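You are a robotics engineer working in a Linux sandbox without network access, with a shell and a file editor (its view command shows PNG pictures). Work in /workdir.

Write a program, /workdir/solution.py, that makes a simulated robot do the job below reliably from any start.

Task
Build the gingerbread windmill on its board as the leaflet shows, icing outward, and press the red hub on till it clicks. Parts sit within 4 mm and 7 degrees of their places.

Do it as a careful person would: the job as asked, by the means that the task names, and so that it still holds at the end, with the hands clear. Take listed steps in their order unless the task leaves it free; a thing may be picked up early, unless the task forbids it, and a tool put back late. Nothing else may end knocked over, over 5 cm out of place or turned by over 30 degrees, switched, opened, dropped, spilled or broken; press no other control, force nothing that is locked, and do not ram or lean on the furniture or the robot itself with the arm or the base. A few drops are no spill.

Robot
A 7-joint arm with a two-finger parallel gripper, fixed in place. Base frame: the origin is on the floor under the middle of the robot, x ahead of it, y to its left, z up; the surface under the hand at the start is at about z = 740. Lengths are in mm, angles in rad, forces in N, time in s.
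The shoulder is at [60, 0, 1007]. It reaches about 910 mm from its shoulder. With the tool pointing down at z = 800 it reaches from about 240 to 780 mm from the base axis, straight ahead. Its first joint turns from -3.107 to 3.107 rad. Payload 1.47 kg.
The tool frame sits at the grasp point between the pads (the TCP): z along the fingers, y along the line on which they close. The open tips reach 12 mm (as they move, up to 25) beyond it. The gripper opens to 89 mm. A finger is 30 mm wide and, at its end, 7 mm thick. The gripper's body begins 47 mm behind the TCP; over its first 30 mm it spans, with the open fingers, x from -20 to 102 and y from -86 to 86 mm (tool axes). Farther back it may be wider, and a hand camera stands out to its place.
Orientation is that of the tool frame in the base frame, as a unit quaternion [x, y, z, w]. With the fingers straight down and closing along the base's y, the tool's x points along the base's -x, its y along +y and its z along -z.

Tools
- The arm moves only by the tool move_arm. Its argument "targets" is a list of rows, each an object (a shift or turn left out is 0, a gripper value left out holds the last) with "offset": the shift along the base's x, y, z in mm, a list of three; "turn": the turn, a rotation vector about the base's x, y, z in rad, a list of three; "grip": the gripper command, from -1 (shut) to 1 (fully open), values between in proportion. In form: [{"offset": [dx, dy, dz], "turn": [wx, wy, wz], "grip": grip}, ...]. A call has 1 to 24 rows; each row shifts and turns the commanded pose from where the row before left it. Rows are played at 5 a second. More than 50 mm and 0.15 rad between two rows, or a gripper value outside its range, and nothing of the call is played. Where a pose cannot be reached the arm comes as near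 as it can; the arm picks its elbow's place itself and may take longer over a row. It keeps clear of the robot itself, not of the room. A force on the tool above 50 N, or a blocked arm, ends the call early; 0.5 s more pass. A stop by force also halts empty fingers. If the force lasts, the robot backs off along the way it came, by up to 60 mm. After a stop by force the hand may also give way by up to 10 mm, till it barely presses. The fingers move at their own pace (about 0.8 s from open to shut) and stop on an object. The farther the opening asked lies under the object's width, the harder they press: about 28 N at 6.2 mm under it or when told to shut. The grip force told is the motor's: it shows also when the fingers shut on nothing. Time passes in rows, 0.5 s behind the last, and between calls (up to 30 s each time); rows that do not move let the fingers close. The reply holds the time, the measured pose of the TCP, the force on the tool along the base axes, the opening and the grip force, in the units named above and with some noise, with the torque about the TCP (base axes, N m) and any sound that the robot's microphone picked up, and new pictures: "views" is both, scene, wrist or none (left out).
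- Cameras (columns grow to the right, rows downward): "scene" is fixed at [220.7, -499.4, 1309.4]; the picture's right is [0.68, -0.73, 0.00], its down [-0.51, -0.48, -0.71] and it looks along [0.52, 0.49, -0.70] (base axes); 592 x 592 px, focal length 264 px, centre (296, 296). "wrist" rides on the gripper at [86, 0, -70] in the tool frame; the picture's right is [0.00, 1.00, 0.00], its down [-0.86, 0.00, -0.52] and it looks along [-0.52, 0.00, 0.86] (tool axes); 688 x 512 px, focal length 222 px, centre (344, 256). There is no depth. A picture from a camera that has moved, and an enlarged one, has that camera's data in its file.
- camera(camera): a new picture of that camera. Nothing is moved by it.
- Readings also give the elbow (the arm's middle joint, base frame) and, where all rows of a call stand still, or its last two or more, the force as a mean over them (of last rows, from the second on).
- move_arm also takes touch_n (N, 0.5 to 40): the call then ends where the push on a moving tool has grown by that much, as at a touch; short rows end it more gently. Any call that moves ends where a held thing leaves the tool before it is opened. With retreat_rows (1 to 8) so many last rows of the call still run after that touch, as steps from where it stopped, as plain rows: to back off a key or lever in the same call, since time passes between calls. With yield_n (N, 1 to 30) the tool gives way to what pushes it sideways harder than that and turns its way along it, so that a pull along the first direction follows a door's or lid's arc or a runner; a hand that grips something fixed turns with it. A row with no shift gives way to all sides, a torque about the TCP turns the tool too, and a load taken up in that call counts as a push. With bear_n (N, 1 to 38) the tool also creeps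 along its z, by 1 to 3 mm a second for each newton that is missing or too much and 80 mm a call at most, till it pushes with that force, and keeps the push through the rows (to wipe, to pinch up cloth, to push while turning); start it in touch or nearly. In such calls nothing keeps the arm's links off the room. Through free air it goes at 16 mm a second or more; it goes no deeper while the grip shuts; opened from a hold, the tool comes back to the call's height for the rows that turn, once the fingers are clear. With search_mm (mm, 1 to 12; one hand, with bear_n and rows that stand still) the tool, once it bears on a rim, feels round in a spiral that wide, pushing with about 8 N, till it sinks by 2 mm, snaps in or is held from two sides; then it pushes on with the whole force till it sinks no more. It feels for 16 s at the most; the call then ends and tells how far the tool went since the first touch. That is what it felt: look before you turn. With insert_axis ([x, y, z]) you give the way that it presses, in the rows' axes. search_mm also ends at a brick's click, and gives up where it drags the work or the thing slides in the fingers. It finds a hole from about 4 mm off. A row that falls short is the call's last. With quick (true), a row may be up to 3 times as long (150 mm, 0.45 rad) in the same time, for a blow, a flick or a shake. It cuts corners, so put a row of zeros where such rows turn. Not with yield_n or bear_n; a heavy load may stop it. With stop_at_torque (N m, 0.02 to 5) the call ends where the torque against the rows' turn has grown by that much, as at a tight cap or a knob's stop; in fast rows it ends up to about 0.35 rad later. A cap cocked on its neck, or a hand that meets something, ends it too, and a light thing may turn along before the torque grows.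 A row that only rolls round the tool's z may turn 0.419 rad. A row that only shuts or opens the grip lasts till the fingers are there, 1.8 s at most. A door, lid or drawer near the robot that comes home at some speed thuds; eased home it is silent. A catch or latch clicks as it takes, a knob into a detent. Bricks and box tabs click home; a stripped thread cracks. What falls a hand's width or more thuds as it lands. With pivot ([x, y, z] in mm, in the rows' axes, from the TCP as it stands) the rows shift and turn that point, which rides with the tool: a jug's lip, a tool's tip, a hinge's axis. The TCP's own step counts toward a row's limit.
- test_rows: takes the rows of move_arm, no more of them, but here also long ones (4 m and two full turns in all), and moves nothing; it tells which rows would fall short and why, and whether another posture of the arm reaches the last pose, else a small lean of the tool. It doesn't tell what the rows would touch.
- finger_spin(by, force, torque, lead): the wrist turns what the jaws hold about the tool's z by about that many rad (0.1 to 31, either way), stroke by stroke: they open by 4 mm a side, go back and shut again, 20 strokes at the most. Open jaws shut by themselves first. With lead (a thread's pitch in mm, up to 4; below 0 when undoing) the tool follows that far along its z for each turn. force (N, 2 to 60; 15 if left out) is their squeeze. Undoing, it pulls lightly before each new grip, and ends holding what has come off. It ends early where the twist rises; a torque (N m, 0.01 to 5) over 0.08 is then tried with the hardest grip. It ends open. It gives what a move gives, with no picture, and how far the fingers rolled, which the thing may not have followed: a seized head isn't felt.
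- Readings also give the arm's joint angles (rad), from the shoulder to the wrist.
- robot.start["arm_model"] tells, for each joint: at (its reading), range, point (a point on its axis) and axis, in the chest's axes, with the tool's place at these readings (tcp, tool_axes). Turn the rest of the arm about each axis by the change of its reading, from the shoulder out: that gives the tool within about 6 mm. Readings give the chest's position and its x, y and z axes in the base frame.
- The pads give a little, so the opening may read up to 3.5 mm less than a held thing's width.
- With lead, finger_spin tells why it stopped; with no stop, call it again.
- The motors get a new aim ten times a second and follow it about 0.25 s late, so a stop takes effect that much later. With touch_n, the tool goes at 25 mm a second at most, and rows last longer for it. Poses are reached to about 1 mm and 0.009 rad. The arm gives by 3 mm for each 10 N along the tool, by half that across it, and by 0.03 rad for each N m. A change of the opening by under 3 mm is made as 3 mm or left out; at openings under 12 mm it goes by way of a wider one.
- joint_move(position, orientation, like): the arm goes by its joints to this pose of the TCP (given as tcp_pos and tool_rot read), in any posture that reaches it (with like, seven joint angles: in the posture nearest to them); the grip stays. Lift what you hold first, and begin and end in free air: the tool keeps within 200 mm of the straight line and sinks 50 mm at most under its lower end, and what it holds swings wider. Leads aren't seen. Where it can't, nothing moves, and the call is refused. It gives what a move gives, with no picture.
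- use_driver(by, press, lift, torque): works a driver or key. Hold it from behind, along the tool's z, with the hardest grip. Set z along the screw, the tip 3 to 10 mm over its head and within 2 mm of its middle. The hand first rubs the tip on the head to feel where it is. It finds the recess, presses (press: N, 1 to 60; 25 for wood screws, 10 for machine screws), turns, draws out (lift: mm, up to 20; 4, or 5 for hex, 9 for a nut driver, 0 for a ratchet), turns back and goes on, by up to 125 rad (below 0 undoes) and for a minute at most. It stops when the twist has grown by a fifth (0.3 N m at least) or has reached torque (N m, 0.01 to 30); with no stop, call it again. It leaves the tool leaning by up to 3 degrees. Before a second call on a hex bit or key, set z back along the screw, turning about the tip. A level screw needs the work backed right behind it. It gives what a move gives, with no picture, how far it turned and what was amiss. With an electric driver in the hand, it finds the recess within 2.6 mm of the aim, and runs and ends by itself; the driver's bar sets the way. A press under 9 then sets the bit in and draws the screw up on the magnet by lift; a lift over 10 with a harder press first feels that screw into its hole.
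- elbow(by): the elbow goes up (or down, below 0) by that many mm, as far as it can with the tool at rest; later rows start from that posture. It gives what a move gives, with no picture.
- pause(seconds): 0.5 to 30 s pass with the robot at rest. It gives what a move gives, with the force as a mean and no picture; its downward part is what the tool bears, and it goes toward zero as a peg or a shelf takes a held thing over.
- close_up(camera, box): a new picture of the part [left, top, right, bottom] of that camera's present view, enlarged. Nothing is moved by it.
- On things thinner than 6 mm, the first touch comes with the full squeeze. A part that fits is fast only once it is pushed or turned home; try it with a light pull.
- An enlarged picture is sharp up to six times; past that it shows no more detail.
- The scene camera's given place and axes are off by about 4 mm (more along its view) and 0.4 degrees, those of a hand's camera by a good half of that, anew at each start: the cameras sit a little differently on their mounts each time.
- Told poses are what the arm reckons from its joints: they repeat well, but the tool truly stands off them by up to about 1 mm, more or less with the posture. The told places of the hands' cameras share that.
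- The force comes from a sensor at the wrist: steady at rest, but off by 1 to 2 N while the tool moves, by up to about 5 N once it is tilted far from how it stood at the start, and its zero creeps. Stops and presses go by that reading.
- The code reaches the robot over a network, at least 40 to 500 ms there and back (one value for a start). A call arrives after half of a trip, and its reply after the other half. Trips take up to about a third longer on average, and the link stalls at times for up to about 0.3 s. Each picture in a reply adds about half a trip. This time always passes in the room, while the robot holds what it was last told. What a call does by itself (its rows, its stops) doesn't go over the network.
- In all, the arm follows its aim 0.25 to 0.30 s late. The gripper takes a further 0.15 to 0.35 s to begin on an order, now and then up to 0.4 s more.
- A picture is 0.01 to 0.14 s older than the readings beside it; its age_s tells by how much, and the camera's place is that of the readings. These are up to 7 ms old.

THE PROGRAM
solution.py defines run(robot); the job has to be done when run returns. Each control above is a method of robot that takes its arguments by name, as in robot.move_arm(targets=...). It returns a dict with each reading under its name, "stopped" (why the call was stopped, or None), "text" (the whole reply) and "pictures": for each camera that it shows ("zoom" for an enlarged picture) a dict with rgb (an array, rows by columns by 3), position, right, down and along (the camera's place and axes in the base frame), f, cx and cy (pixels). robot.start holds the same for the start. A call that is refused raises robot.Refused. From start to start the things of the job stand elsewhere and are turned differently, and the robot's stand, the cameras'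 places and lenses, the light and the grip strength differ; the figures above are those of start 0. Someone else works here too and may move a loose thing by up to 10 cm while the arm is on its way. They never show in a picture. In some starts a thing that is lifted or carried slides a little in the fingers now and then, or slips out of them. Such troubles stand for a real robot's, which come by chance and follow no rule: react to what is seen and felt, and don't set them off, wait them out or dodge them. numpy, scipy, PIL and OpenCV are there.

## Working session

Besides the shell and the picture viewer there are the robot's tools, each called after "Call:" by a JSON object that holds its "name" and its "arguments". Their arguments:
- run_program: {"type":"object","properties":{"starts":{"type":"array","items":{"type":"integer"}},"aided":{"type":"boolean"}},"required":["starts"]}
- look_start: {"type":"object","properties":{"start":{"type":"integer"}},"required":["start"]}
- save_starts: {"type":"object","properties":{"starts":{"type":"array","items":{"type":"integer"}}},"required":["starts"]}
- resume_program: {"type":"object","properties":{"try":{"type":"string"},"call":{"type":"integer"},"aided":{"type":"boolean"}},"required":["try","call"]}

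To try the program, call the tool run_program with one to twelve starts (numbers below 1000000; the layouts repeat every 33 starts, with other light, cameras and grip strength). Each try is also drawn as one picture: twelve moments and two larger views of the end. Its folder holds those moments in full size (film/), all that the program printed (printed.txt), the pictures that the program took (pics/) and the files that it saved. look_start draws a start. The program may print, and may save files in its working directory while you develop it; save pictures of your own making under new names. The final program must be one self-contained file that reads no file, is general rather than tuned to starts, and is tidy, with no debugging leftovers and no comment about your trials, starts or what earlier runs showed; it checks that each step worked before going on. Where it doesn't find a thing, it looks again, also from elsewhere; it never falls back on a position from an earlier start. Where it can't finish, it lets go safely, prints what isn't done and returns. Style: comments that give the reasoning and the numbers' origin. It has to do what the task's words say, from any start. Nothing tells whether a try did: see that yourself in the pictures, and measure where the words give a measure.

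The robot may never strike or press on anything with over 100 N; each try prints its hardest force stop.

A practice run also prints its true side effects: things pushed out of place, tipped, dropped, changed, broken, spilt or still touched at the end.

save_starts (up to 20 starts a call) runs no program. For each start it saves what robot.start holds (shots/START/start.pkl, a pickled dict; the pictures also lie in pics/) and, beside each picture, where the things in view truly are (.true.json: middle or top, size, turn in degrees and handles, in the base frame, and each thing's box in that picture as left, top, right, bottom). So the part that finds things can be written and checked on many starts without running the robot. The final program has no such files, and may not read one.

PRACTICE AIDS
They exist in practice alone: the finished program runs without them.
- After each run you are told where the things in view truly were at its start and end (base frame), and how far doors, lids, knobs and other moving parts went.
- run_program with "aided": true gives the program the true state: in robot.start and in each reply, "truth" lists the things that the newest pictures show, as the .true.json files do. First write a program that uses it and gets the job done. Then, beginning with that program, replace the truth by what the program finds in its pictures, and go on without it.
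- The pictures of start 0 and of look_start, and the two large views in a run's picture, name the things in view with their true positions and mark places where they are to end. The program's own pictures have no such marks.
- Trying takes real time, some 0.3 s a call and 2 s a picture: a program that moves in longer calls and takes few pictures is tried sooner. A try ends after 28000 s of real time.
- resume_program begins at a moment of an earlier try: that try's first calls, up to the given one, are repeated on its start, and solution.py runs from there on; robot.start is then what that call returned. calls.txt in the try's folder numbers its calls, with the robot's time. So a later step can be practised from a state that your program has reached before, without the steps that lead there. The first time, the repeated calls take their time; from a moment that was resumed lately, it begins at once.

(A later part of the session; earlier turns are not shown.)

Call:
{"name": "resume_program", "arguments": {"try": "016_start0", "call": 208}}

```text
start 0: the program ran to its end; ended at 428 s after 46 calls; force stops 0; side effects: none; picture: runs/018_start0/film.png
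truly, at the start (base frame, mm): iced windmill board middle [455.0, 43.0, 750.0], turned 91.0 degrees; gingerbread wall middle [473.0, 494.0, 798.0], turned -90.0 degrees; gingerbread gable middle [557.0, 508.0, 823.0], turned -90.0 degrees; gingerbread roof middle [473.0, 344.0, 785.0], turned -90.0 degrees; forked gingerbread tree middle [387.0, 519.0, 784.0], turned -90.0 degrees; pointed gingerbread tree middle [388.0, 419.0, 794.0], turned -90.0 degrees; gingerbread fence middle [388.0, 319.0, 769.0], turned -90.0 degrees; marzipan sack middle [680.0, 412.0, 759.0], turned -41.0 degrees; gingerbread wall middle [610.0, -320.0, 798.0], turned -114.0 degrees; gingerbread gable middle [546.0, -461.0, 823.0], turned -114.0 degrees; gingerbread roof middle [469.0, -426.0, 785.0], turned -114.0 degrees; forked gingerbread tree middle [530.0, -290.0, 784.0], turned -114.0 degrees; pointed gingerbread tree middle [383.0, -410.0, 794.0], turned -114.0 degrees; gingerbread fence middle [314.0, -367.0, 769.0], turned -114.0 degrees; marzipan sack middle [255.0, 220.0, 759.0], turned -117.0 degrees; gingerbread sail cross middle [558.0, 342.0, 822.0], turned -90.0 degrees
truly, at the end (base frame, mm): iced windmill board middle [455.0, 43.0, 750.0], turned 91.0 degrees; gingerbread wall middle [424.0, 78.0, 804.0], turned -179.0 degrees; gingerbread gable middle [460.0, 45.0, 829.0], turned 91.0 degrees; gingerbread roof middle [473.0, 344.0, 785.0], turned -90.0 degrees; forked gingerbread tree middle [388.0, 519.0, 784.0], turned -90.0 degrees; pointed gingerbread tree middle [388.0, 419.0, 794.0], turned -90.0 degrees; gingerbread fence middle [388.0, 319.0, 769.0], turned -90.0 degrees; marzipan sack middle [680.0, 412.0, 759.0], turned -41.0 degrees; gingerbread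 wall middle [425.0, 10.0, 804.0], turned 1.0 degrees; gingerbread gable middle [389.0, 43.0, 829.0], turned -89.0 degrees; gingerbread roof middle [468.0, -426.0, 785.0], turned -114.0 degrees; forked gingerbread tree middle [530.0, -289.0, 784.0], turned -114.0 degrees; pointed gingerbread tree middle [382.0, -409.0, 794.0], turned -114.0 degrees; gingerbread fence middle [314.0, -367.0, 769.0], turned -114.0 degrees; marzipan sack middle [255.0, 220.0, 759.0], turned -117.0 degrees; gingerbread sail cross middle [490.0, 46.0, 871.0], turned 91.0 degrees
== hub at call 209 t 359
 take hub g 0.66 at [ -0.   -23.87  14.44] depth 20 cost 0.21 tilt 9 q [-0.64  0.8   0.05  1.4   0.15  0.99  1.32]
  fit1 #214 tray[-0.6 -0.3 -0.5 0.1 -0.0 0.0]; hub[0.3 -0.3 -0.1 0.0 0.0 -0.0] | sup tray 0.56/544 c0.95 hub 0.59/85 c0.67 0.2s
 put hub cost 0.04 tilt 10 q [0.1  0.2  0.   2.01 0.01 1.11 0.08]
  fit2 #223 hold[0.7 -0.0 -0.1 -0.0 -0.1 0.0]; board[0.3 -0.0 0.0 -0.0 0.0 -0.0]; scene[-1.1 1.0 2.0 0.1 0.0 -0.0]; axle[0.0 -0.2 -0.1 0.2 0.0 0.1] | sup hub 0.67/86 c0.69 board 0.85/1811 c0.98 axle 0.78/215 c0.73 0.9s
  fit3 #231 hub[0.2 -1.8 -1.2 -0.0 -0.0 -0.1]; board[-0.6 -0.2 0.2 -0.1 -0.1 -0.0]; scene[-0.1 1.1 -0.9 0.1 0.0 -0.1]; axle[0.1 0.2 -0.2 0.4 0.0 -0.2] | sup hub 0.76/104 c0.93 board 0.90/1659 c0.98 axle 0.82/212 c0.81 0.9s
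front [  0.28 -47.52  -0.68] back [-0.78  9.21  0.75]
   #233 move_arm F [-0.6  0.  -0.3] open 67.0 None
   #234 move_arm F [-0.3  0.9 -0.1] open 67.0 None
   #235 joint_move F [-0.1  0.3  0. ] open 67.0 None
   #236 move_arm F [-0.3  0.5 -0.5] open 67.0 None
  fit4 #238 hub[-0.3 -0.0 0.2 0.1 -0.0 0.2]; board[0.1 -0.1 -0.7 0.1 -0.0 0.1]; scene[0.8 0.1 1.3 -0.0 -0.1 -0.0]; axle[-0.4 0.3 0.1 0.3 -0.0 0.3] | sup hub 0.54/65 c0.78 board 0.91/2007 c0.94 axle 0.78/299 c0.79 0.8s
   #239 move_arm F [-0.7  0.2 -0.4] open 67.0 None
   #240 move_arm F [-0.5  0.1 -0.3] open 67.0 None
   #241 move_arm F [-0.3  0.5  0. ] open 60.7 None
   #242 move_arm F [-0.3 -0.2 -0.3] open 60.7 None
   #245 move_arm F [-0.4  0.1  0.5] open 55.5 None
0.1 55.5
   #247 move_arm F [-0.1  0.1  1.2] open 53.6 None
5.1 53.6
   #249 move_arm F [-0.1  0.2  2.3] open 53.6 None
28.3 53.6
t: 423.0
tcp_pos: [486.5, 45.3, 899.0]
tool_rot: [0.698, 0.716, -0.01, -0.005]
ft_force: [-0.1, 0.2, 2.3]
mean force: [-0.12, 0.16, 2.28]
torque: [-0.07, -0.07, -0.01]
opening: 53.6
finger_force: 28.3
joint angles: [0.065, -0.033, 0.044, 2.281, -0.005, 0.916, -1.484]
elbow: [102.1, 5.0, 1302.0]
joints allow a turn about the tool's z of: [4.538, -1.571]
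chest position: [-0.1, 0.0, 1006.8]
chest axes: [[1.0, 0.0, 0.0], [0.0, 1.0, 0.0], [0.0, 0.0, 1.0]]
   #251 move_arm F [-0.4 -0.1 -0.4] open 67.0 None
   #252 move_arm F [-0.2  0.  -0.1] open 67.0 None
  fit5 #254 hub[-0.4 1.8 -0.0 0.0 0.0 0.1]; board[-0.5 0.6 -0.1 -0.2 0.0 0.1]; scene[0.5 1.3 -1.0 0.1 -0.0 -0.1]; axle[-0.1 0.9 -0.0 0.2 0.0 0.0] | sup hub 0.58/59 c0.86 board 0.91/2064 c0.93 axle 0.77/299 c0.80 0.8s
END call 254 t 427.2
```

```bash
cd /workdir && ls && wc -l src/*.py
```

```text
cal0.pkl
dev2.py
devh.py
fake.py
leaflets.pkl
lib.py
mk.py
mont.py
old
pics
rf.py
runs
s1.py
s2.py
s3.py
s4.py
shots
solution.py
src
start0
t1.py
t2.py
t3.py
t4.py
t5.py
t6.py
tl.py
v
vis.py
   82 src/a_math.py
   92 src/b_solid.py
   19 src/c_tint.py
  277 src/d_vision.py
  191 src/e_kit.py
  139 src/f_arm.py
  218 src/g_rig.py
  116 src/h_find.py
  148 src/i_grasp.py
  118 src/j_survey.py
   62 src/k_seats.py
  165 src/l_job.py
 1627 total
```

```bash
cd /workdir && cat src/a_math.py src/b_solid.py src/c_tint.py
```

```text
import collections
import functools
import itertools

import cv2
import numpy as np
from scipy.spatial import cKDTree
from scipy.spatial.transform import Rotation

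# ------------------------------------------------------------------ geometry
# Poses are 4 x 4 matrices; lengths are in mm and angles in rad.

EX, EY, EZ = np.eye(3)
DEG = np.pi / 180


def unit(v):
    v = np.asarray(v, float)
    return v / np.linalg.norm(v, axis=-1, keepdims=True)


def pose(at=(0, 0, 0), turn=(0, 0, 0)):
    """A pose from a place and a rotation vector."""
    T = np.eye(4)
    T[:3, :3] = Rotation.from_rotvec(np.array(turn, float)).as_matrix()
    T[:3, 3] = at
    return T


def frame(at, x, z):
    """A pose with the given z axis, and its x axis as near to x as can be."""
    z = unit(z)
    x = unit(np.asarray(x, float) - z * np.dot(x, z))
    T = np.eye(4)
    T[:3] = np.column_stack([x, np.cross(z, x), z, at])
    return T


def inv(T):
    out = np.eye(4)
    out[:3, :3] = T[:3, :3].T
    out[:3, 3] = -T[:3, :3].T @ T[:3, 3]
    return out


def apply(T, points):
    return np.asarray(points, float) @ T[:3, :3].T + T[:3, 3]


def shifted(T, by):
    """The pose moved by a vector of the frame that it is given in."""
    return pose(by) @ T


def turn_of(T):
    return Rotation.from_matrix(T[:3, :3]).as_rotvec()


def twist(T):
    """Shift and rotation vector of a (small) pose, as six numbers."""
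    return np.r_[T[:3, 3], turn_of(T)]


def gap(A, B):
    """Distance and angle between two poses."""
    d = twist(inv(A) @ B)
    return np.linalg.norm(d[:3]), np.linalg.norm(d[3:])


def between(A, B, share):
    """The pose that lies a share of the straight way from A to B."""
    d = twist(inv(A) @ B) * share
    return A @ pose(d[:3], d[3:])


def heading(v):
    return np.arctan2(v[1], v[0])


def level(angle):
    return np.array([np.cos(angle), np.sin(angle), 0.0])


# -------------------------------------------------------------------- solids

UPRIGHT = frame((0, 0, 0), EX, -EY)     # draws in x and z, with depth toward -y
FLAT = np.eye(4)                        # draws in x and y, with depth upward


class Solid:
    """Faces (to tell what hides what) and edges (to be found in pictures)."""

    def __init__(self):
        self.faces = []     # (loops, normal, stuff)
        self.edges = []     # (from, to, normal, other normal, stuff, sharp, decor)

    def prism(self, loops, place, low, high, stuff, decor=False):
        """An outline with holes, drawn out along z of `place`. Of decor only the contour counts."""
        up = place[:3, 2]
        bottoms, tops = [], []
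        for k, loop in enumerate(loops):
            loop = np.array(loop, float)
            after = np.roll(loop, -1, 0)
            if (np.sum(loop[:, 0] * after[:, 1] - loop[:, 1] * after[:, 0]) > 0) != (k == 0):
                loop = loop[::-1]
            a, b = (apply(place, np.c_[loop, np.full(len(loop), z)]) for z in (low, high))
            bottoms.append(a)
            tops.append(b)
            out = unit(np.cross(np.roll(a, -1, 0) - a, up))
            for i in range(len(loop)):
                j = (i + 1) % len(loop)
                sharp = not decor and out[i] @ out[j] < 0.95
                self.edges += [(a[i], a[j], out[i], -up, stuff, not decor, decor),
                               (b[i], b[j], out[i], up, stuff, not decor, decor),
                               (a[j], b[j], out[i], out[j], stuff, sharp, decor)]
                if not decor:
                    self.faces.append(([np.array([a[i], a[j], b[j], b[i]])], out[i], stuff))
        if not decor:
            self.faces.append((bottoms, -up, stuff))
        if not decor or len(loops[0]) > 4 or stuff != "line":
            self.faces.append((tops, up, stuff))
        return self

    def box(self, x, y, z, stuff, place=FLAT):
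        return self.prism([[(x[0], y[0]), (x[1], y[0]), (x[1], y[1]), (x[0], y[1])]], place, *z, stuff)

    def lathe(self, profile, place, stuff, sides=28):
        """A turned body; the profile lists (radius, z) with the stuff to its left."""
        angles = np.arange(sides + 1) * 2 * np.pi / sides
        ring = np.c_[np.cos(angles), np.sin(angles), 0 * angles]
        mid = unit(ring[1:] + ring[:-1])
        points = [apply(place, ring * r + EZ * z) for r, z in profile]
        normals = [unit(mid * (z1 - z0) - EZ * (r1 - r0)) @ place[:3, :3].T
                   for (r0, z0), (r1, z1) in zip(profile, profile[1:])]
        for k, n in enumerate(normals):
            a, b = points[k], points[k + 1]
            if profile[k][1] == profile[k + 1][1]:
                self.faces.append(([a, b], n[0], stuff))
            for i in range(sides):
                if profile[k][1] != profile[k + 1][1]:
                    self.faces.append(([np.array([a[i], a[i + 1], b[i + 1], b[i]])], n[i], stuff))
                    self.edges.append((a[i], b[i], n[i], n[i - 1], stuff, False, False))
                if profile[k][0] > 0:
                    before = normals[k - 1][i]
                    self.edges.append((a[i], a[i + 1], n[i], before, stuff, n[i] @ before < 0.5, False))
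        return self

    def done(self):
        a, b, n, m, stuff, sharp, decor = zip(*self.edges)
        self.a, self.b, self.n, self.m = (np.array(v) for v in (a, b, n, m))
        self.stuff = np.array([STUFFS.index(s) for s in stuff])
        self.sharp, self.decor = np.array(sharp), np.array(decor)
        self.normals = np.array([normal for _, normal, _ in self.faces])
        self.anchors = np.array([loops[0][0] for loops, _, _ in self.faces])
        self.low, self.high = self.a.min(0), self.a.max(0)
        self.middle = (self.low + self.high) / 2
        self.corners = np.array(list(itertools.product(*zip(self.low, self.high))))
        return self

    def cloud(self):
        """Points all over the surface: 2 mm apart on edges, 6 mm (or a 30th of the size) on faces."""
        count = np.ceil(np.linalg.norm(self.b - self.a, axis=1) / 2).astype(int)
        points = [np.linspace(a, b, n + 1) for a, b, n in zip(self.a[self.sharp], self.b[self.sharp], count[self.sharp])]
        for loops, normal, _ in self.faces:
            T = frame(loops[0][0], np.cross(normal, (0.1, 0.2, 1)), normal)
            flat = [apply(inv(T), loop)[:, :2].astype(np.float32) for loop in loops]
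            step = max(6, np.ptp(flat[0], axis=0).max() / 30)
            grid = itertools.product(*(np.arange(a, b, step) for a, b in zip(flat[0].min(0), flat[0].max(0))))
            inside = [(x, y, 0) for x, y in grid if sum(cv2.pointPolygonTest(f, (x, y), False) > 0 for f in flat) == 1]
            points += [loops[0], apply(T, np.reshape(inside, (-1, 3)))]
        points = np.vstack(points)
        return points[np.unique(np.round(points / 1.5), axis=0, return_index=True)[1]]


# Colours under white light, as ranges of log(R/G), log(G/B) and log(brightest channel).
TINTS = {
    "none":   ((-9, -9, 0), (9, 9, 9)),
    "bread":  ((0.38, 0.38, 3.2), (0.85, 1.10, 5.6)),
    "line":   ((-0.10, -0.10, 4.2), (0.28, 0.35, 5.7)),
    "icing":  ((-0.08, -0.10, 4.4), (0.12, 0.18, 5.7)),
    "rail":   ((-0.45, -0.35, 3.3), (-0.10, -0.06, 5.6)),
    "green":  ((-0.95, 0.25, 3.2), (-0.25, 0.95, 5.5)),
    "red":    ((0.75, -0.45, 3.5), (2.00, 0.25, 5.6)),
    "yellow": ((0.02, 0.90, 4.0), (0.40, 2.60, 5.7)),
    "black":  ((-0.15, -0.18, 0.0), (0.25, 0.25, 4.4)),
    "sack":   ((0.05, 0.19, 4.3), (0.16, 0.36, 5.7)),
    "wood":   ((0.19, 0.25, 3.9), (0.34, 0.45, 5.6)),
    "paper":  ((-0.04, -0.02, 4.2), (0.12, 0.22, 5.7)),
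    "hand":   ((-9, -9, 0), (9, 9, 9)),
}
STUFFS = list(TINTS)
TINT_LOW, TINT_HIGH = np.array(list(TINTS.values()), np.float32).transpose(1, 0, 2)
```

```bash
cd /workdir && cat src/d_vision.py src/e_kit.py
```

```text
# -------------------------------------------------------------------- vision

# The wrist camera's given place on the tool: x is the picture's right, z its line of sight.
MOUNT = frame((86, 0, -70), EY, (-0.5164, 0, 0.8563))
HAND = "hand"       # parent of all that rides with the tool


class Body:
    """A solid (or a camera's mount) with a pose in its parent's frame."""

    def __init__(self, name, solid, place, parent=None):
        self.name, self.solid, self.place, self.parent = name, solid, place, parent

    def at(self, tool=None):
        if self.parent is None:
            return self.place
        return (tool if self.parent is HAND else self.parent.at(tool)) @ self.place

    def rides_on(self, other):
        return self is other or (isinstance(self.parent, Body) and self.parent.rides_on(other))


class Camera(Body):
    """A camera's place, its lens and the colour that white has in its pictures."""

    def __init__(self, name, picture):
        told = frame(picture["position"], picture["right"], picture["along"])
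        super().__init__(name, None, *((MOUNT, HAND) if name == "wrist" else (told, None)))
        self.f, self.size, self.white = picture["f"], np.array(picture["rgb"].shape[1::-1]), np.ones(3)


class View:
    """A picture, with the tool's pose and what there was of the robot to hide things when it was taken."""

    def __init__(self, picture, mount, tool, robot):
        self.rgb = picture["rgb"].astype(np.float32) / np.float32(mount.white)
        self.f, self.centre = picture["f"], np.array([picture["cx"], picture["cy"]])
        self.size = np.array(self.rgb.shape[1::-1])
        self.mount, self.tool, self.robot = mount, tool, robot
        if mount.parent is HAND:    # a wrist picture tells the tool's pose to more digits than the readings do
            self.tool = frame(picture["position"], picture["right"], picture["along"]) @ inv(MOUNT)

    def camera(self):
        return self.mount.at(self.tool)

    def project(self, points):
        """Pixel coordinates (whole numbers are pixel middles) and depths of base-frame points."""
        p = apply(inv(self.camera()), points)
        depth = np.maximum(p[..., 2], 1.0)
        return p[..., :2] / depth[..., None] * self.f + self.centre - 0.5, p[..., 2]

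    def inside(self, pixels, depth, margin=3):
        return (depth > 15) & np.all((pixels > margin) & (pixels < self.size - 1 - margin), -1)

    def sample(self, image, pixels):
        pixels = pixels.astype(np.float32)
        return cv2.remap(image, pixels[..., 0], pixels[..., 1], cv2.INTER_LINEAR, borderMode=cv2.BORDER_REPLICATE)

    def render(self, bodies):
        """For each pixel: 1 / depth, the index of the body seen there (else -1) and its stuff."""
        near = np.zeros(self.size[::-1], np.float32)
        owner = np.full(self.size[::-1], -1, np.int16)
        stuffs = np.zeros(self.size[::-1], np.uint8)
        into_camera = inv(self.camera())
        for index, body in enumerate(bodies):
            T, solid = into_camera @ body.at(self.tool), body.solid
            corners = apply(T, solid.corners)
            if corners[:, 2].min() > 5:
                box = corners[:, :2] / corners[:, 2:] * self.f + self.centre
                if np.any(box.max(0) < 0) or np.any(box.min(0) > self.size):
                    continue
            normals = solid.normals @ T[:3, :3].T
            offsets = np.sum(normals * apply(T, solid.anchors), 1)
            for k in np.flatnonzero(offsets < -1e-3):
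                loops = [apply(T, loop) for loop in solid.faces[k][0]]
                if loops[0][:, 2].min() < 5:
                    continue
                loops = [p[:, :2] / p[:, 2:] * self.f + self.centre - 0.5 for p in loops]
                every = np.vstack(loops)
                low = np.maximum(every.min(0), 0).astype(int)
                high = np.minimum(every.max(0) + 2, self.size).astype(int)
                if np.any(high <= low):
                    continue
                mask = np.zeros((high - low)[::-1], np.uint8)
                cv2.fillPoly(mask, [np.round((p - low) * 8).astype(np.int32) for p in loops], 1, shift=3)
                u, v = ((np.arange(low[i], high[i]) + 0.5 - self.centre[i]) / self.f for i in (0, 1))
                n = normals[k] / offsets[k]
                face = np.minimum(n[0] * u + n[1] * v[:, None] + n[2], self.nearest(solid.faces[k][0][0], T))
                window = np.s_[low[1]:high[1], low[0]:high[0]]
                front = (mask > 0) & (face > near[window])
                near[window][front] = face[front]
                owner[window][front] = index
                stuffs[window][front] = STUFFS.index(solid.faces[k][2])
        return near, owner, stuffs

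    @staticmethod
    def nearest(loop, T):
        return 1 / (loop @ T[2, :3] + T[2, 3]).min()


def likeness(rgb, stuff):
    """How well colours (0 to 1) pass for a stuff; shading changes the ratios of the channels little."""
    logs = np.log(np.maximum(rgb, 0) + 6)
    tint = np.stack([logs[..., 0] - logs[..., 1], logs[..., 1] - logs[..., 2], logs.max(-1)], -1)
    low, high = TINT_LOW[stuff], TINT_HIGH[stuff]
    off = np.maximum(np.maximum(low - tint, tint - high), 0) / (0.08, 0.10, 0.25)
    return np.exp(-0.5 * np.sum(off ** 2, -1))


class Probes:
    """Points on the edges of a body that a view should show, and how to look for them."""

    def __init__(self, view, body, near, count=900):
        self.view, self.body = view, body
        solid, T = body.solid, body.at(view.tool)
        eye = apply(inv(T), view.camera()[:3, 3])
        sight = unit(eye - (solid.a + solid.b) / 2)
        facing = np.sum(solid.n * sight, 1), np.sum(solid.m * sight, 1)
        contour = (facing[0] > 0) != (facing[1] > 0)
        crease = solid.sharp & (np.minimum(*facing) > 0.1)
        # Decor lies on a biscuit's faces, and cannot be made out when these are seen at under 12 degrees.
        edges = np.flatnonzero((contour | crease) & ~(solid.decor & (sight[:, 1] * np.sign(solid.a[:, 1]) < 0.2)))
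        length = np.linalg.norm(solid.b - solid.a, axis=1)
        number = np.ceil(length[edges] / max(1.2, length[edges].sum() / count)).astype(int)
        edge = np.repeat(edges, number)
        share = np.concatenate([(np.arange(n) + 0.5) / n for n in number])
        span = length[edge] / np.repeat(number, number)
        local = solid.a[edge] + (solid.b - solid.a)[edge] * share[:, None]
        along = unit(solid.b - solid.a)[edge]
        # The way across the edge, square to the line of sight and pointing off the body.
        across = np.cross(along, unit(local - eye))
        slant = np.linalg.norm(across, axis=1)
        across *= np.where(np.sum(across * (solid.n + solid.m)[edge], 1) < 0, -1, 1)[:, None]
        pixels, depth = view.project(apply(T, local))
        normal = across @ (view.camera()[:3, :3].T @ T[:3, :3]).T
        normal = normal[:, :2] / (np.linalg.norm(normal[:, :2], axis=1, keepdims=True) + 1e-9)
        # A point is hidden where the picture is nearer on either side of its edge.
        sides = [view.sample(near, (pixels + normal * side)[None])[0] for side in (-2.5, 2.5)]
        hidden = 1 / (np.minimum(*sides) + 1e-9) < depth - 1.0 - 3 * depth / view.f
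        crowded = 1 / (sides[1] + 1e-9) < depth - 4.0 - 12 * depth / view.f
        keep = view.inside(pixels, depth) & ~hidden & ~crowded & (slant > 0.12)
        self.edge, self.share, self.local = edge[keep], share[keep], local[keep]
        self.pixels, self.depth, self.normal = pixels[keep], depth[keep], normal[keep]
        self.contour, self.stuff = contour[self.edge], solid.stuff[self.edge]
        self.span = (span * slant)[keep]
        self.points = apply(T, self.local)

    def gradient(self):
        """Pixels that each point moves across its edge for a millimetre along the base's axes."""
        ray = (self.pixels + 0.5 - self.view.centre) / self.view.f
        g = np.c_[self.normal, -np.sum(self.normal * ray, 1)] * (self.view.f / self.depth)[:, None]
        return g @ self.view.camera()[:3, :3].T

    def jacobian(self, free):
        """The same for small shifts and turns of each free body, in that body's own frame."""
        g, blocks = self.gradient(), []
        for body in free:
            sign = int(self.body.rides_on(body)) - int(self.view.mount.rides_on(body))
            T = body.at(self.view.tool)
            blocks += [sign * g @ T[:3, :3], sign * np.cross(self.points - T[:3, 3], g) @ T[:3, :3]]
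        return np.hstack(blocks)

    def scan(self, reach, steps=20):
        """Rate how much the picture looks like each point's edge, up to `reach` pixels to either side."""
        self.step = max(0.7, reach / steps)
        image = cv2.GaussianBlur(self.view.rgb, (0, 0), max(0.8, 0.7 * self.step))
        self.offsets = np.arange(-steps, steps + 1) * self.step
        line = np.arange(-steps - 3, steps + 4)[:, None] * self.step * self.normal[:, None] + self.pixels[:, None]
        tangent = self.normal[:, None, ::-1] * (1, -1) * max(1.5, self.step)
        colour = sum(self.view.sample(image, line + tangent * k) for k in (-1, 0, 1)) / 3
        bright = (colour[:, :-6] + colour[:, 6:]).mean(-1) / 2
        self.slope = np.linalg.norm(colour[:, 4:-2] - colour[:, 2:-4], axis=-1)
        contrast = self.slope / (bright + 25)
        stuff = self.stuff[:, None]
        inner, outer = likeness(colour[:, :-6], stuff), likeness(colour[:, 6:], stuff)
        # An icing line must be lighter than its ground; a crease has the same stuff on both sides.
        lighter = (colour[:, 2:-4] - colour[:, 4:-2])[..., 2] > 0
        fitting = np.where(self.contour[:, None], inner * (1 - 0.45 * outer), 0.7 * inner * outer)
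        fitting = np.where(stuff == STUFFS.index("line"), lighter * (0.3 + 0.7 * inner), fitting)
        padded = np.pad(self.slope, ((0, 0), (1, 1)), mode="edge")
        before, after = padded[:, :-2], padded[:, 2:]
        peak = (self.slope > before) & (self.slope > after)
        self.rating = peak * fitting * contrast ** 2 / (contrast ** 2 + 0.09 ** 2)
        self.places = self.offsets + self.step * peak * (after - before) / (2 * (2 * self.slope - before - after) + 1e-6)

    def match(self, expected, width):
        """The best edge near where each point is expected: its offset, and the trust in it (0 to 1)."""
        rating = self.rating * np.exp(-0.5 * ((self.places - expected[:, None]) / width[:, None]) ** 2)
        best = rating.argmax(1)[:, None]
        return np.take_along_axis(self.places, best, 1)[:, 0], np.take_along_axis(rating, best, 1)[:, 0]

    def score(self, expected, width):
        """How well each row of expected offsets meets the edges; `width` is in pixels."""
        spread = np.exp(-0.5 * (np.arange(-6, 7) * self.step / max(width, 0.8 * self.step)) ** 2)
        padded = np.pad(self.rating, ((0, 0), (7, 7)))
        smooth = np.max([w * padded[:, k:k + len(self.offsets) + 2] for k, w in enumerate(spread)], 0)
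        smooth[:, [0, -1]] = 0
        index = np.clip(np.round((expected - self.offsets[0]) / self.step) + 1, 0, len(self.offsets) + 1)
        return smooth[np.arange(len(smooth)), index.astype(int)] @ self.span


class Fit:
    """Moves bodies till their edges lie on those in the pictures.

    `free` gives, for each body that may move, the spread (six numbers, in its own frame) of what
    is known about its pose. `seen` are the bodies whose edges count, `hiding(view)` all that may
    stand in the way. Afterwards `support[body]` is the share of a body's contour that was found,
    `length[body]` how much of it was in sight, `cover[body]` the share of its area that has
    the right colour, and `spread[body]` the doubt that is left.
    """

    def __init__(self, views, seen, free, hiding, search=True, passes=3):
        self.views, self.seen, self.free, self.hiding = views, seen, list(free), hiding
        self.sigma = np.maximum(np.concatenate([free[body] for body in self.free]), 1e-5)
        self.prior = [body.place for body in self.free]
        self.cov = np.diag(self.sigma ** 2)
        self.support = {body: 0.0 for body in seen}
        self.length, self.cover = dict(self.support), dict(self.support)
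        for number in range(passes):
            if not self.look(wide=number == 0):
                break
            self.settle(self.search() if search and number == 0 else np.zeros(len(self.sigma)))
        doubt = np.sqrt(np.diag(self.cov)).reshape(-1, 6)
        self.spread = dict(zip(self.free, doubt))

    def look(self, wide):
        self.probes, right, area = [], 0, 0
        for view in self.views:
            near, owner, stuffs = view.render(self.seen + [b for b in self.hiding(view) if b not in self.seen])
            shown = (owner >= 0) & (owner < len(self.seen))
            right = right + np.bincount(owner[shown], likeness(view.rgb[shown], stuffs[shown]), len(self.seen))
            area = area + np.bincount(owner[shown], minlength=len(self.seen))
            for body in self.seen:
                probes = Probes(view, body, near)
                if len(probes.edge) >= 6:
                    probes.J = probes.jacobian(self.free)
                    doubt = np.sqrt(((probes.J * self.sigma) ** 2).sum(1))
                    probes.scan(3 * np.percentile(doubt, 75) if wide else 1.5 * view.f / np.median(probes.depth))
                    self.probes.append(probes)
        self.cover = dict(zip(self.seen, right / (area + 30)))
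        return bool(self.probes)

    def search(self, draws=1500):
        """The best of many poses drawn from the prior, then again and again round the best ones."""
        random = np.random.default_rng(0)
        tries = random.normal(size=(draws, len(self.sigma))) * self.sigma * random.uniform(0.3, 1.5, (draws, 1))
        for narrow in (0.35, 0.2, 0.12, 0.06, 0.03):
            score = sum(p.score(tries @ p.J.T, narrow * p.offsets[-1] / 3) for p in self.probes)
            score = score / max(score.max(), 1e-6) - 0.004 * np.sum((tries / self.sigma) ** 2, 1)
            best = tries[np.argsort(-score)[:30]]
            steps = random.normal(size=tries.shape) * self.sigma * narrow * random.uniform(0.2, 1.5, (draws, 1))
            tries = np.vstack([best, (np.repeat(best, draws // 30, 0) + steps)[30:]])
        return best[0]

    def settle(self, step):
        """Weighted least squares, with ever less patience for edges that lie off."""
        moved = np.concatenate([twist(inv(T) @ body.place) for T, body in zip(self.prior, self.free)])
        for patience in (2.5, 2.0, 1.6, 1.3, 1.0, 1.0):
            normal, right = np.diag(self.sigma ** -2.0), -moved / self.sigma ** 2
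            for p in self.probes:
                # An edge is good to some 0.2 mm or half a pixel, and its errors persist over some 8 mm.
                error = np.hypot(0.2 * p.view.f / p.depth, 0.5 * p.step / 0.7)
                p.found, p.trust = p.match(p.J @ step, 1.3 * patience * error)
                p.weight = p.trust * p.span / 8 / error ** 2
                normal += (p.J.T * p.weight) @ p.J
                right += (p.J.T * p.weight) @ p.found
            step = np.linalg.solve(normal, right)
        self.cov = np.linalg.inv(normal)
        for body, d in zip(self.free, step.reshape(-1, 6)):
            body.place = body.place @ pose(d[:3], d[3:])
        for body in self.seen:
            own = [p for p in self.probes if p.body is body]
            self.length[body] = sum(p.span @ p.contour for p in own)
            found = sum((p.span * p.contour) @ np.minimum(p.trust / 0.3, 1) for p in own)
            self.support[body] = found / (self.length[body] + 1e-6)


# ------------------------------------------------------------------- the kit
# Sizes were measured on the kit's parts, to about 0.2 mm. A biscuit has its x along its
# width and its z upward from its foot, and its iced face looks toward -y.

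HALF = 3.5          # half a biscuit's thickness
SLOT = 4.25         # half a slot's width; its mouth is 2 mm wider a side over the last 4 mm
RIDGE = 118.4       # height of the gables' axle holes
COLLAR, STUB, PIN = 20.75, 29.6, 40.8       # where these end, from the collar's rear face


def mirrored(half):
    return list(half) + [(-x, z) for x, z in reversed(half) if x]


def square(half, z=0):
    return mirrored([(half, z - half), (half, z + half)])


def biscuit(*loops):
    return Solid().prism(loops, UPRIGHT, -HALF, HALF, "bread")


def coat(solid, loop, stuff, height=0.3, sides=(1, -1)):
    for side in sides:
        solid.prism([loop], UPRIGHT, *sorted((side * HALF, side * (HALF + height))), stuff, decor=True)


def pipe(solid, points, sides=(1,), stuff="line", width=1.5, overrun=0.7):
    """Piped icing along a line of points, 0.9 mm high."""
    points = np.array(points, float)
        along = unit(b - a)
        a, b, across = a - along * overrun, b + along * overrun, along[::-1] * (-1, 1) * width / 2
        coat(solid, [a - across, b - across, b + across, a + across], stuff, 0.9, sides)


def window(solid, z):
    for k in (-11, 0, 11):
        pipe(solid, [(k, z - 11), (k, z + 11)])
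        pipe(solid, [(-11, z + k), (11, z + k)])


def slot(x, mouth, root):
    """Outline of a slot, from its mouth at the greater x to its mouth at the lesser x."""
    throat = mouth + 4 * np.sign(root - mouth)
    side = [(SLOT + 2, mouth), (SLOT, throat), (SLOT, root)]
    return [(x + dx, z) for dx, z in mirrored(side)]


def make_wall():
    solid = biscuit(mirrored([(55, 0), (55, 100)] + slot(36, 100, 49)))
    window(solid, 35)
    window(solid, 72)
    for z, side in itertools.product(range(16, 90, 12), (1, -1)):
        pipe(solid, [(44 * side, z), (52 * side, z)])
    return solid


def make_gable():
    side = [(55, 0), (55, 86), (66.4, 99.5), (61.7, 104.2), (56.2, 98.2), (4.5, 150)]
    solid = biscuit(mirrored(slot(34, 0, 50.5)[::-1] + side), square(6, RIDGE))
    window(solid, 76)
    pipe(solid, [(14, 4)] + [level(a)[:2] * 14 + (0, 34) for a in np.linspace(0, np.pi, 9)] + [(-14, 4)])
    for x in (5, -5):
        pipe(solid, [(x, 4), (x, 43)])
    return solid


def make_roof():
    solid = biscuit(mirrored([(50, 0), (50, 74)]))
    for x, side in itertools.product(range(-60, 61, 20), (1, -1)):
        pipe(solid, [(side * (x + z), 37 + z) for z in (max(-31, -44 - x), min(31, 44 - x))], overrun=0)
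    return solid


def make_tree(forked):
    side = [(30, 0), (30, 10), (22, 30), (27, 30), (16, 52), (20, 52)]
    half = side + [(11, 72)] + slot(0, 72, 37.4)[:3] if forked else slot(0, 0, 38.5)[2::-1] + side + [(0, 92)]
    outline = np.array(mirrored(half), float)
    solid = biscuit(outline)
    inward = unit(np.roll(outline, -1, 0) - outline)[:, ::-1] * (-1, 1)
    before = np.roll(inward, 1, 0)
    coat(solid, outline + 1.4 * (inward + before) / (1 + np.sum(inward * before, 1))[:, None], "green")
    for (z, x, low), sign in itertools.product(((20, 25, 12), (28, 20, 20), (42, 21, 34), (63, 15, 55)), (1, -1)):
        pipe(solid, [(8 * sign, z), (x * sign, low)], (1, -1), width=1.3, overrun=0)
    return solid


def make_fence():
    solid = biscuit(mirrored([(33, 0), (33, 36), (27, 43), (21, 36), (21, 26), (15, 26), (15, 36), (9, 43),
                              (3, 36), (3, 26)]))
    for line in [[(x, 11), (x, 36)] for x in (-27, -9, 9, 27)] + [[(-30, 20.3), (30, 20.3)]]:
        pipe(solid, line, (1, -1), overrun=0)
    return solid


def make_sail():
    """The sail cross has its origin in its hole, and stands as an X."""
    turns = [pose(turn=EZ * a)[:2, :2].T for a in np.pi / 4 + np.arange(4) * np.pi / 2]
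    arm = np.array(mirrored([(7, 11.4), (7, 24), (14, 28), (14, 90)]))
    solid = biscuit(np.vstack([arm @ turn for turn in turns]), square(6))
    for turn in turns:
        coat(solid, np.array(mirrored([(12, 31), (12, 88)])) @ turn, "icing")
        for line in [[(0, 16), (0, 87)]] + [[(-11, r), (11, r)] for r in (40, 53, 66, 79)]:
            pipe(solid, np.array(line) @ turn, (1, -1), "red", width=1.3, overrun=0)
    return solid


def make_axle():
    """The axle has its origin on the collar's rear face; its tail runs along +y."""
    solid, root = Solid(), np.sqrt(2)
    for profile in ([(0, -86), (2.8, -86), (5, -82.3), (5, 0)], [(5, COLLAR), (5, STUB - 2), (3.9, STUB), (0, STUB)]):
        solid.lathe([(r * root, z) for r, z in profile], UPRIGHT @ pose(turn=EZ * np.pi / 4), "black", 4)
    solid.lathe([(0, 0), (12, 0), (12, COLLAR), (0, COLLAR)], UPRIGHT, "yellow")
    return solid.lathe([(3.9, STUB), (3.9, PIN - 1), (2.9, PIN), (0, PIN)], UPRIGHT, "black", 16)


def make_hub():
    """The hub has its origin in the mouth of its hole, which opens toward +y."""
    return Solid().lathe([(0, 10), (4.6, 10), (4.6, 0), (12, 0), (12, 14.8), (10.8, 16), (0, 16)], UPRIGHT, "red")


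def make_stick():
    solid = Solid()
    ends = [-50] + [18 * k + side for k in range(-2, 3) for side in (-4, 4)] + [50]
    for k, (a, b) in enumerate(zip(ends, ends[1:])):
        solid.lathe([(0, a), (8, a), (8, b), (0, b)], UPRIGHT, "red" if k % 2 else "icing", 20)
    return solid


def make_sack():
    return Solid().lathe([(0, 0), (12.7, 0), (14.1, 3.2), (14.1, 20), (10.9, 27), (6.9, 32.7), (9.6, 38), (0, 38)],
                         FLAT, "sack", 20)


def make_board():
    """The board has its origin in the middle of its top; the sacks' rings lie toward -y, its front."""
    solid = Solid().box((-150, 150), (-110, 110), (-13, -3.2), "black").box((-146, 146), (-106, 106), (-3.2, 0), "icing")

    def rails(x, y, angle, half_length, apart):
        for way in (angle, angle + np.pi):
            section = [(apart, 0), (apart + 4, 0), (apart + 4, 7), (apart + 1.75, 7), (apart, 4.4)]
            solid.prism([section], frame((x, y, 0), level(way + np.pi / 2), level(way)), -half_length, half_length, "rail")

    for side in (1, -1):
        for x, y, angle, pieces, half_length, stops in ((34, 30, np.pi / 2, [0], 24, 55.8),
                                                       (108, 45, 0, [-17, 17], 9, 30.8), (103, -75, 0, [0], 28, 33.8)):
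            rails(side * x, y, angle + np.pi / 2, 6, stops)
            for along in pieces:
                rails(side * x + along, y, angle, half_length, 4.15)
        solid.lathe([(15.4, 0), (18.6, 0), (18.6, 4.75), (15.4, 4.75), (15.4, 0)], pose((side * 30, -82, 0)), "rail")
    return solid


SOLIDS = {name: solid.done() for name, solid in dict(
    wall=make_wall(), gable=make_gable(), roof=make_roof(), fork=make_tree(True), point=make_tree(False),
    fence=make_fence(), sail=make_sail(), axle=make_axle(), hub=make_hub(), stick=make_stick(), sack=make_sack(),
    board=make_board()).items()}

# How the kit is packed: what each of its two trays holds, and where from the middle of the tray's top.
PACKING = (
    dict(gable=(-87.5, 127), sail=(78, 127), wall=(-74.5, 42), roof=(75.5, 42), fork=(-99.5, -43), point=(0.5, -43),
         fence=(100.5, -43)),
    dict(gable=(79.5, 127), wall=(-75.5, 127), roof=(79.5, 42), fork=(-70.5, 42), point=(99.5, -43), fence=(89.5, -123),
         hub=(17.5, -114.5), stick=(-42, -72), axle=(-112, -95.5)))
# Height and pitch of a part's origin in its rack; the axle's heavy collar tips it.
RESTING = dict(sail=(73.5, 0), hub=(16.3, 0), stick=(12.2, 0), axle=(15, 8.8 * DEG))
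# Biscuits stand in grooves (half length, height), round parts lie in two cradles (their y, half gap, height).
GROOVES = dict(wall=(52, 17), gable=(52, 17), roof=(47, 17), sail=(70, 17), fork=(27, 12), point=(27, 12), fence=(30, 12))
CRADLES = dict(hub=((-12.9, -2.9), 12.5, 16), stick=((-35, 35), 8.4, 12), axle=((15, 60), 5.5, 17))


def make_tray(packing):
    solid = Solid().box((-145, 145), (-156, 156), (-8, 0), "wood")
    for kind, (x, y) in packing.items():
        if kind in GROOVES:
            half, height = GROOVES[kind]
            for rail in ((-9, -SLOT), (SLOT, 9)):
                solid.box((-half, half), rail, (0, height), "wood", pose((x, y, 0)))
        else:
            places, inner, height = CRADLES[kind]
            for along in places:
                outline = mirrored([(inner + 2.8, 0), (inner + 2.8, height), (inner, height), (inner, 4)])
                solid.prism([outline], pose((x, y + along, 0)) @ UPRIGHT, -3, 3, "wood")
    return solid.done()


TRAYS = [make_tray(packing) for packing in PACKING]
# The leaflet has its origin under the middle of its lower edge, and leans back toward +y.
LEAFLET = Solid().box((-207, 207), (0, 2), (0, 293), "paper", pose(turn=-28.5 * DEG * EX)).done()
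```

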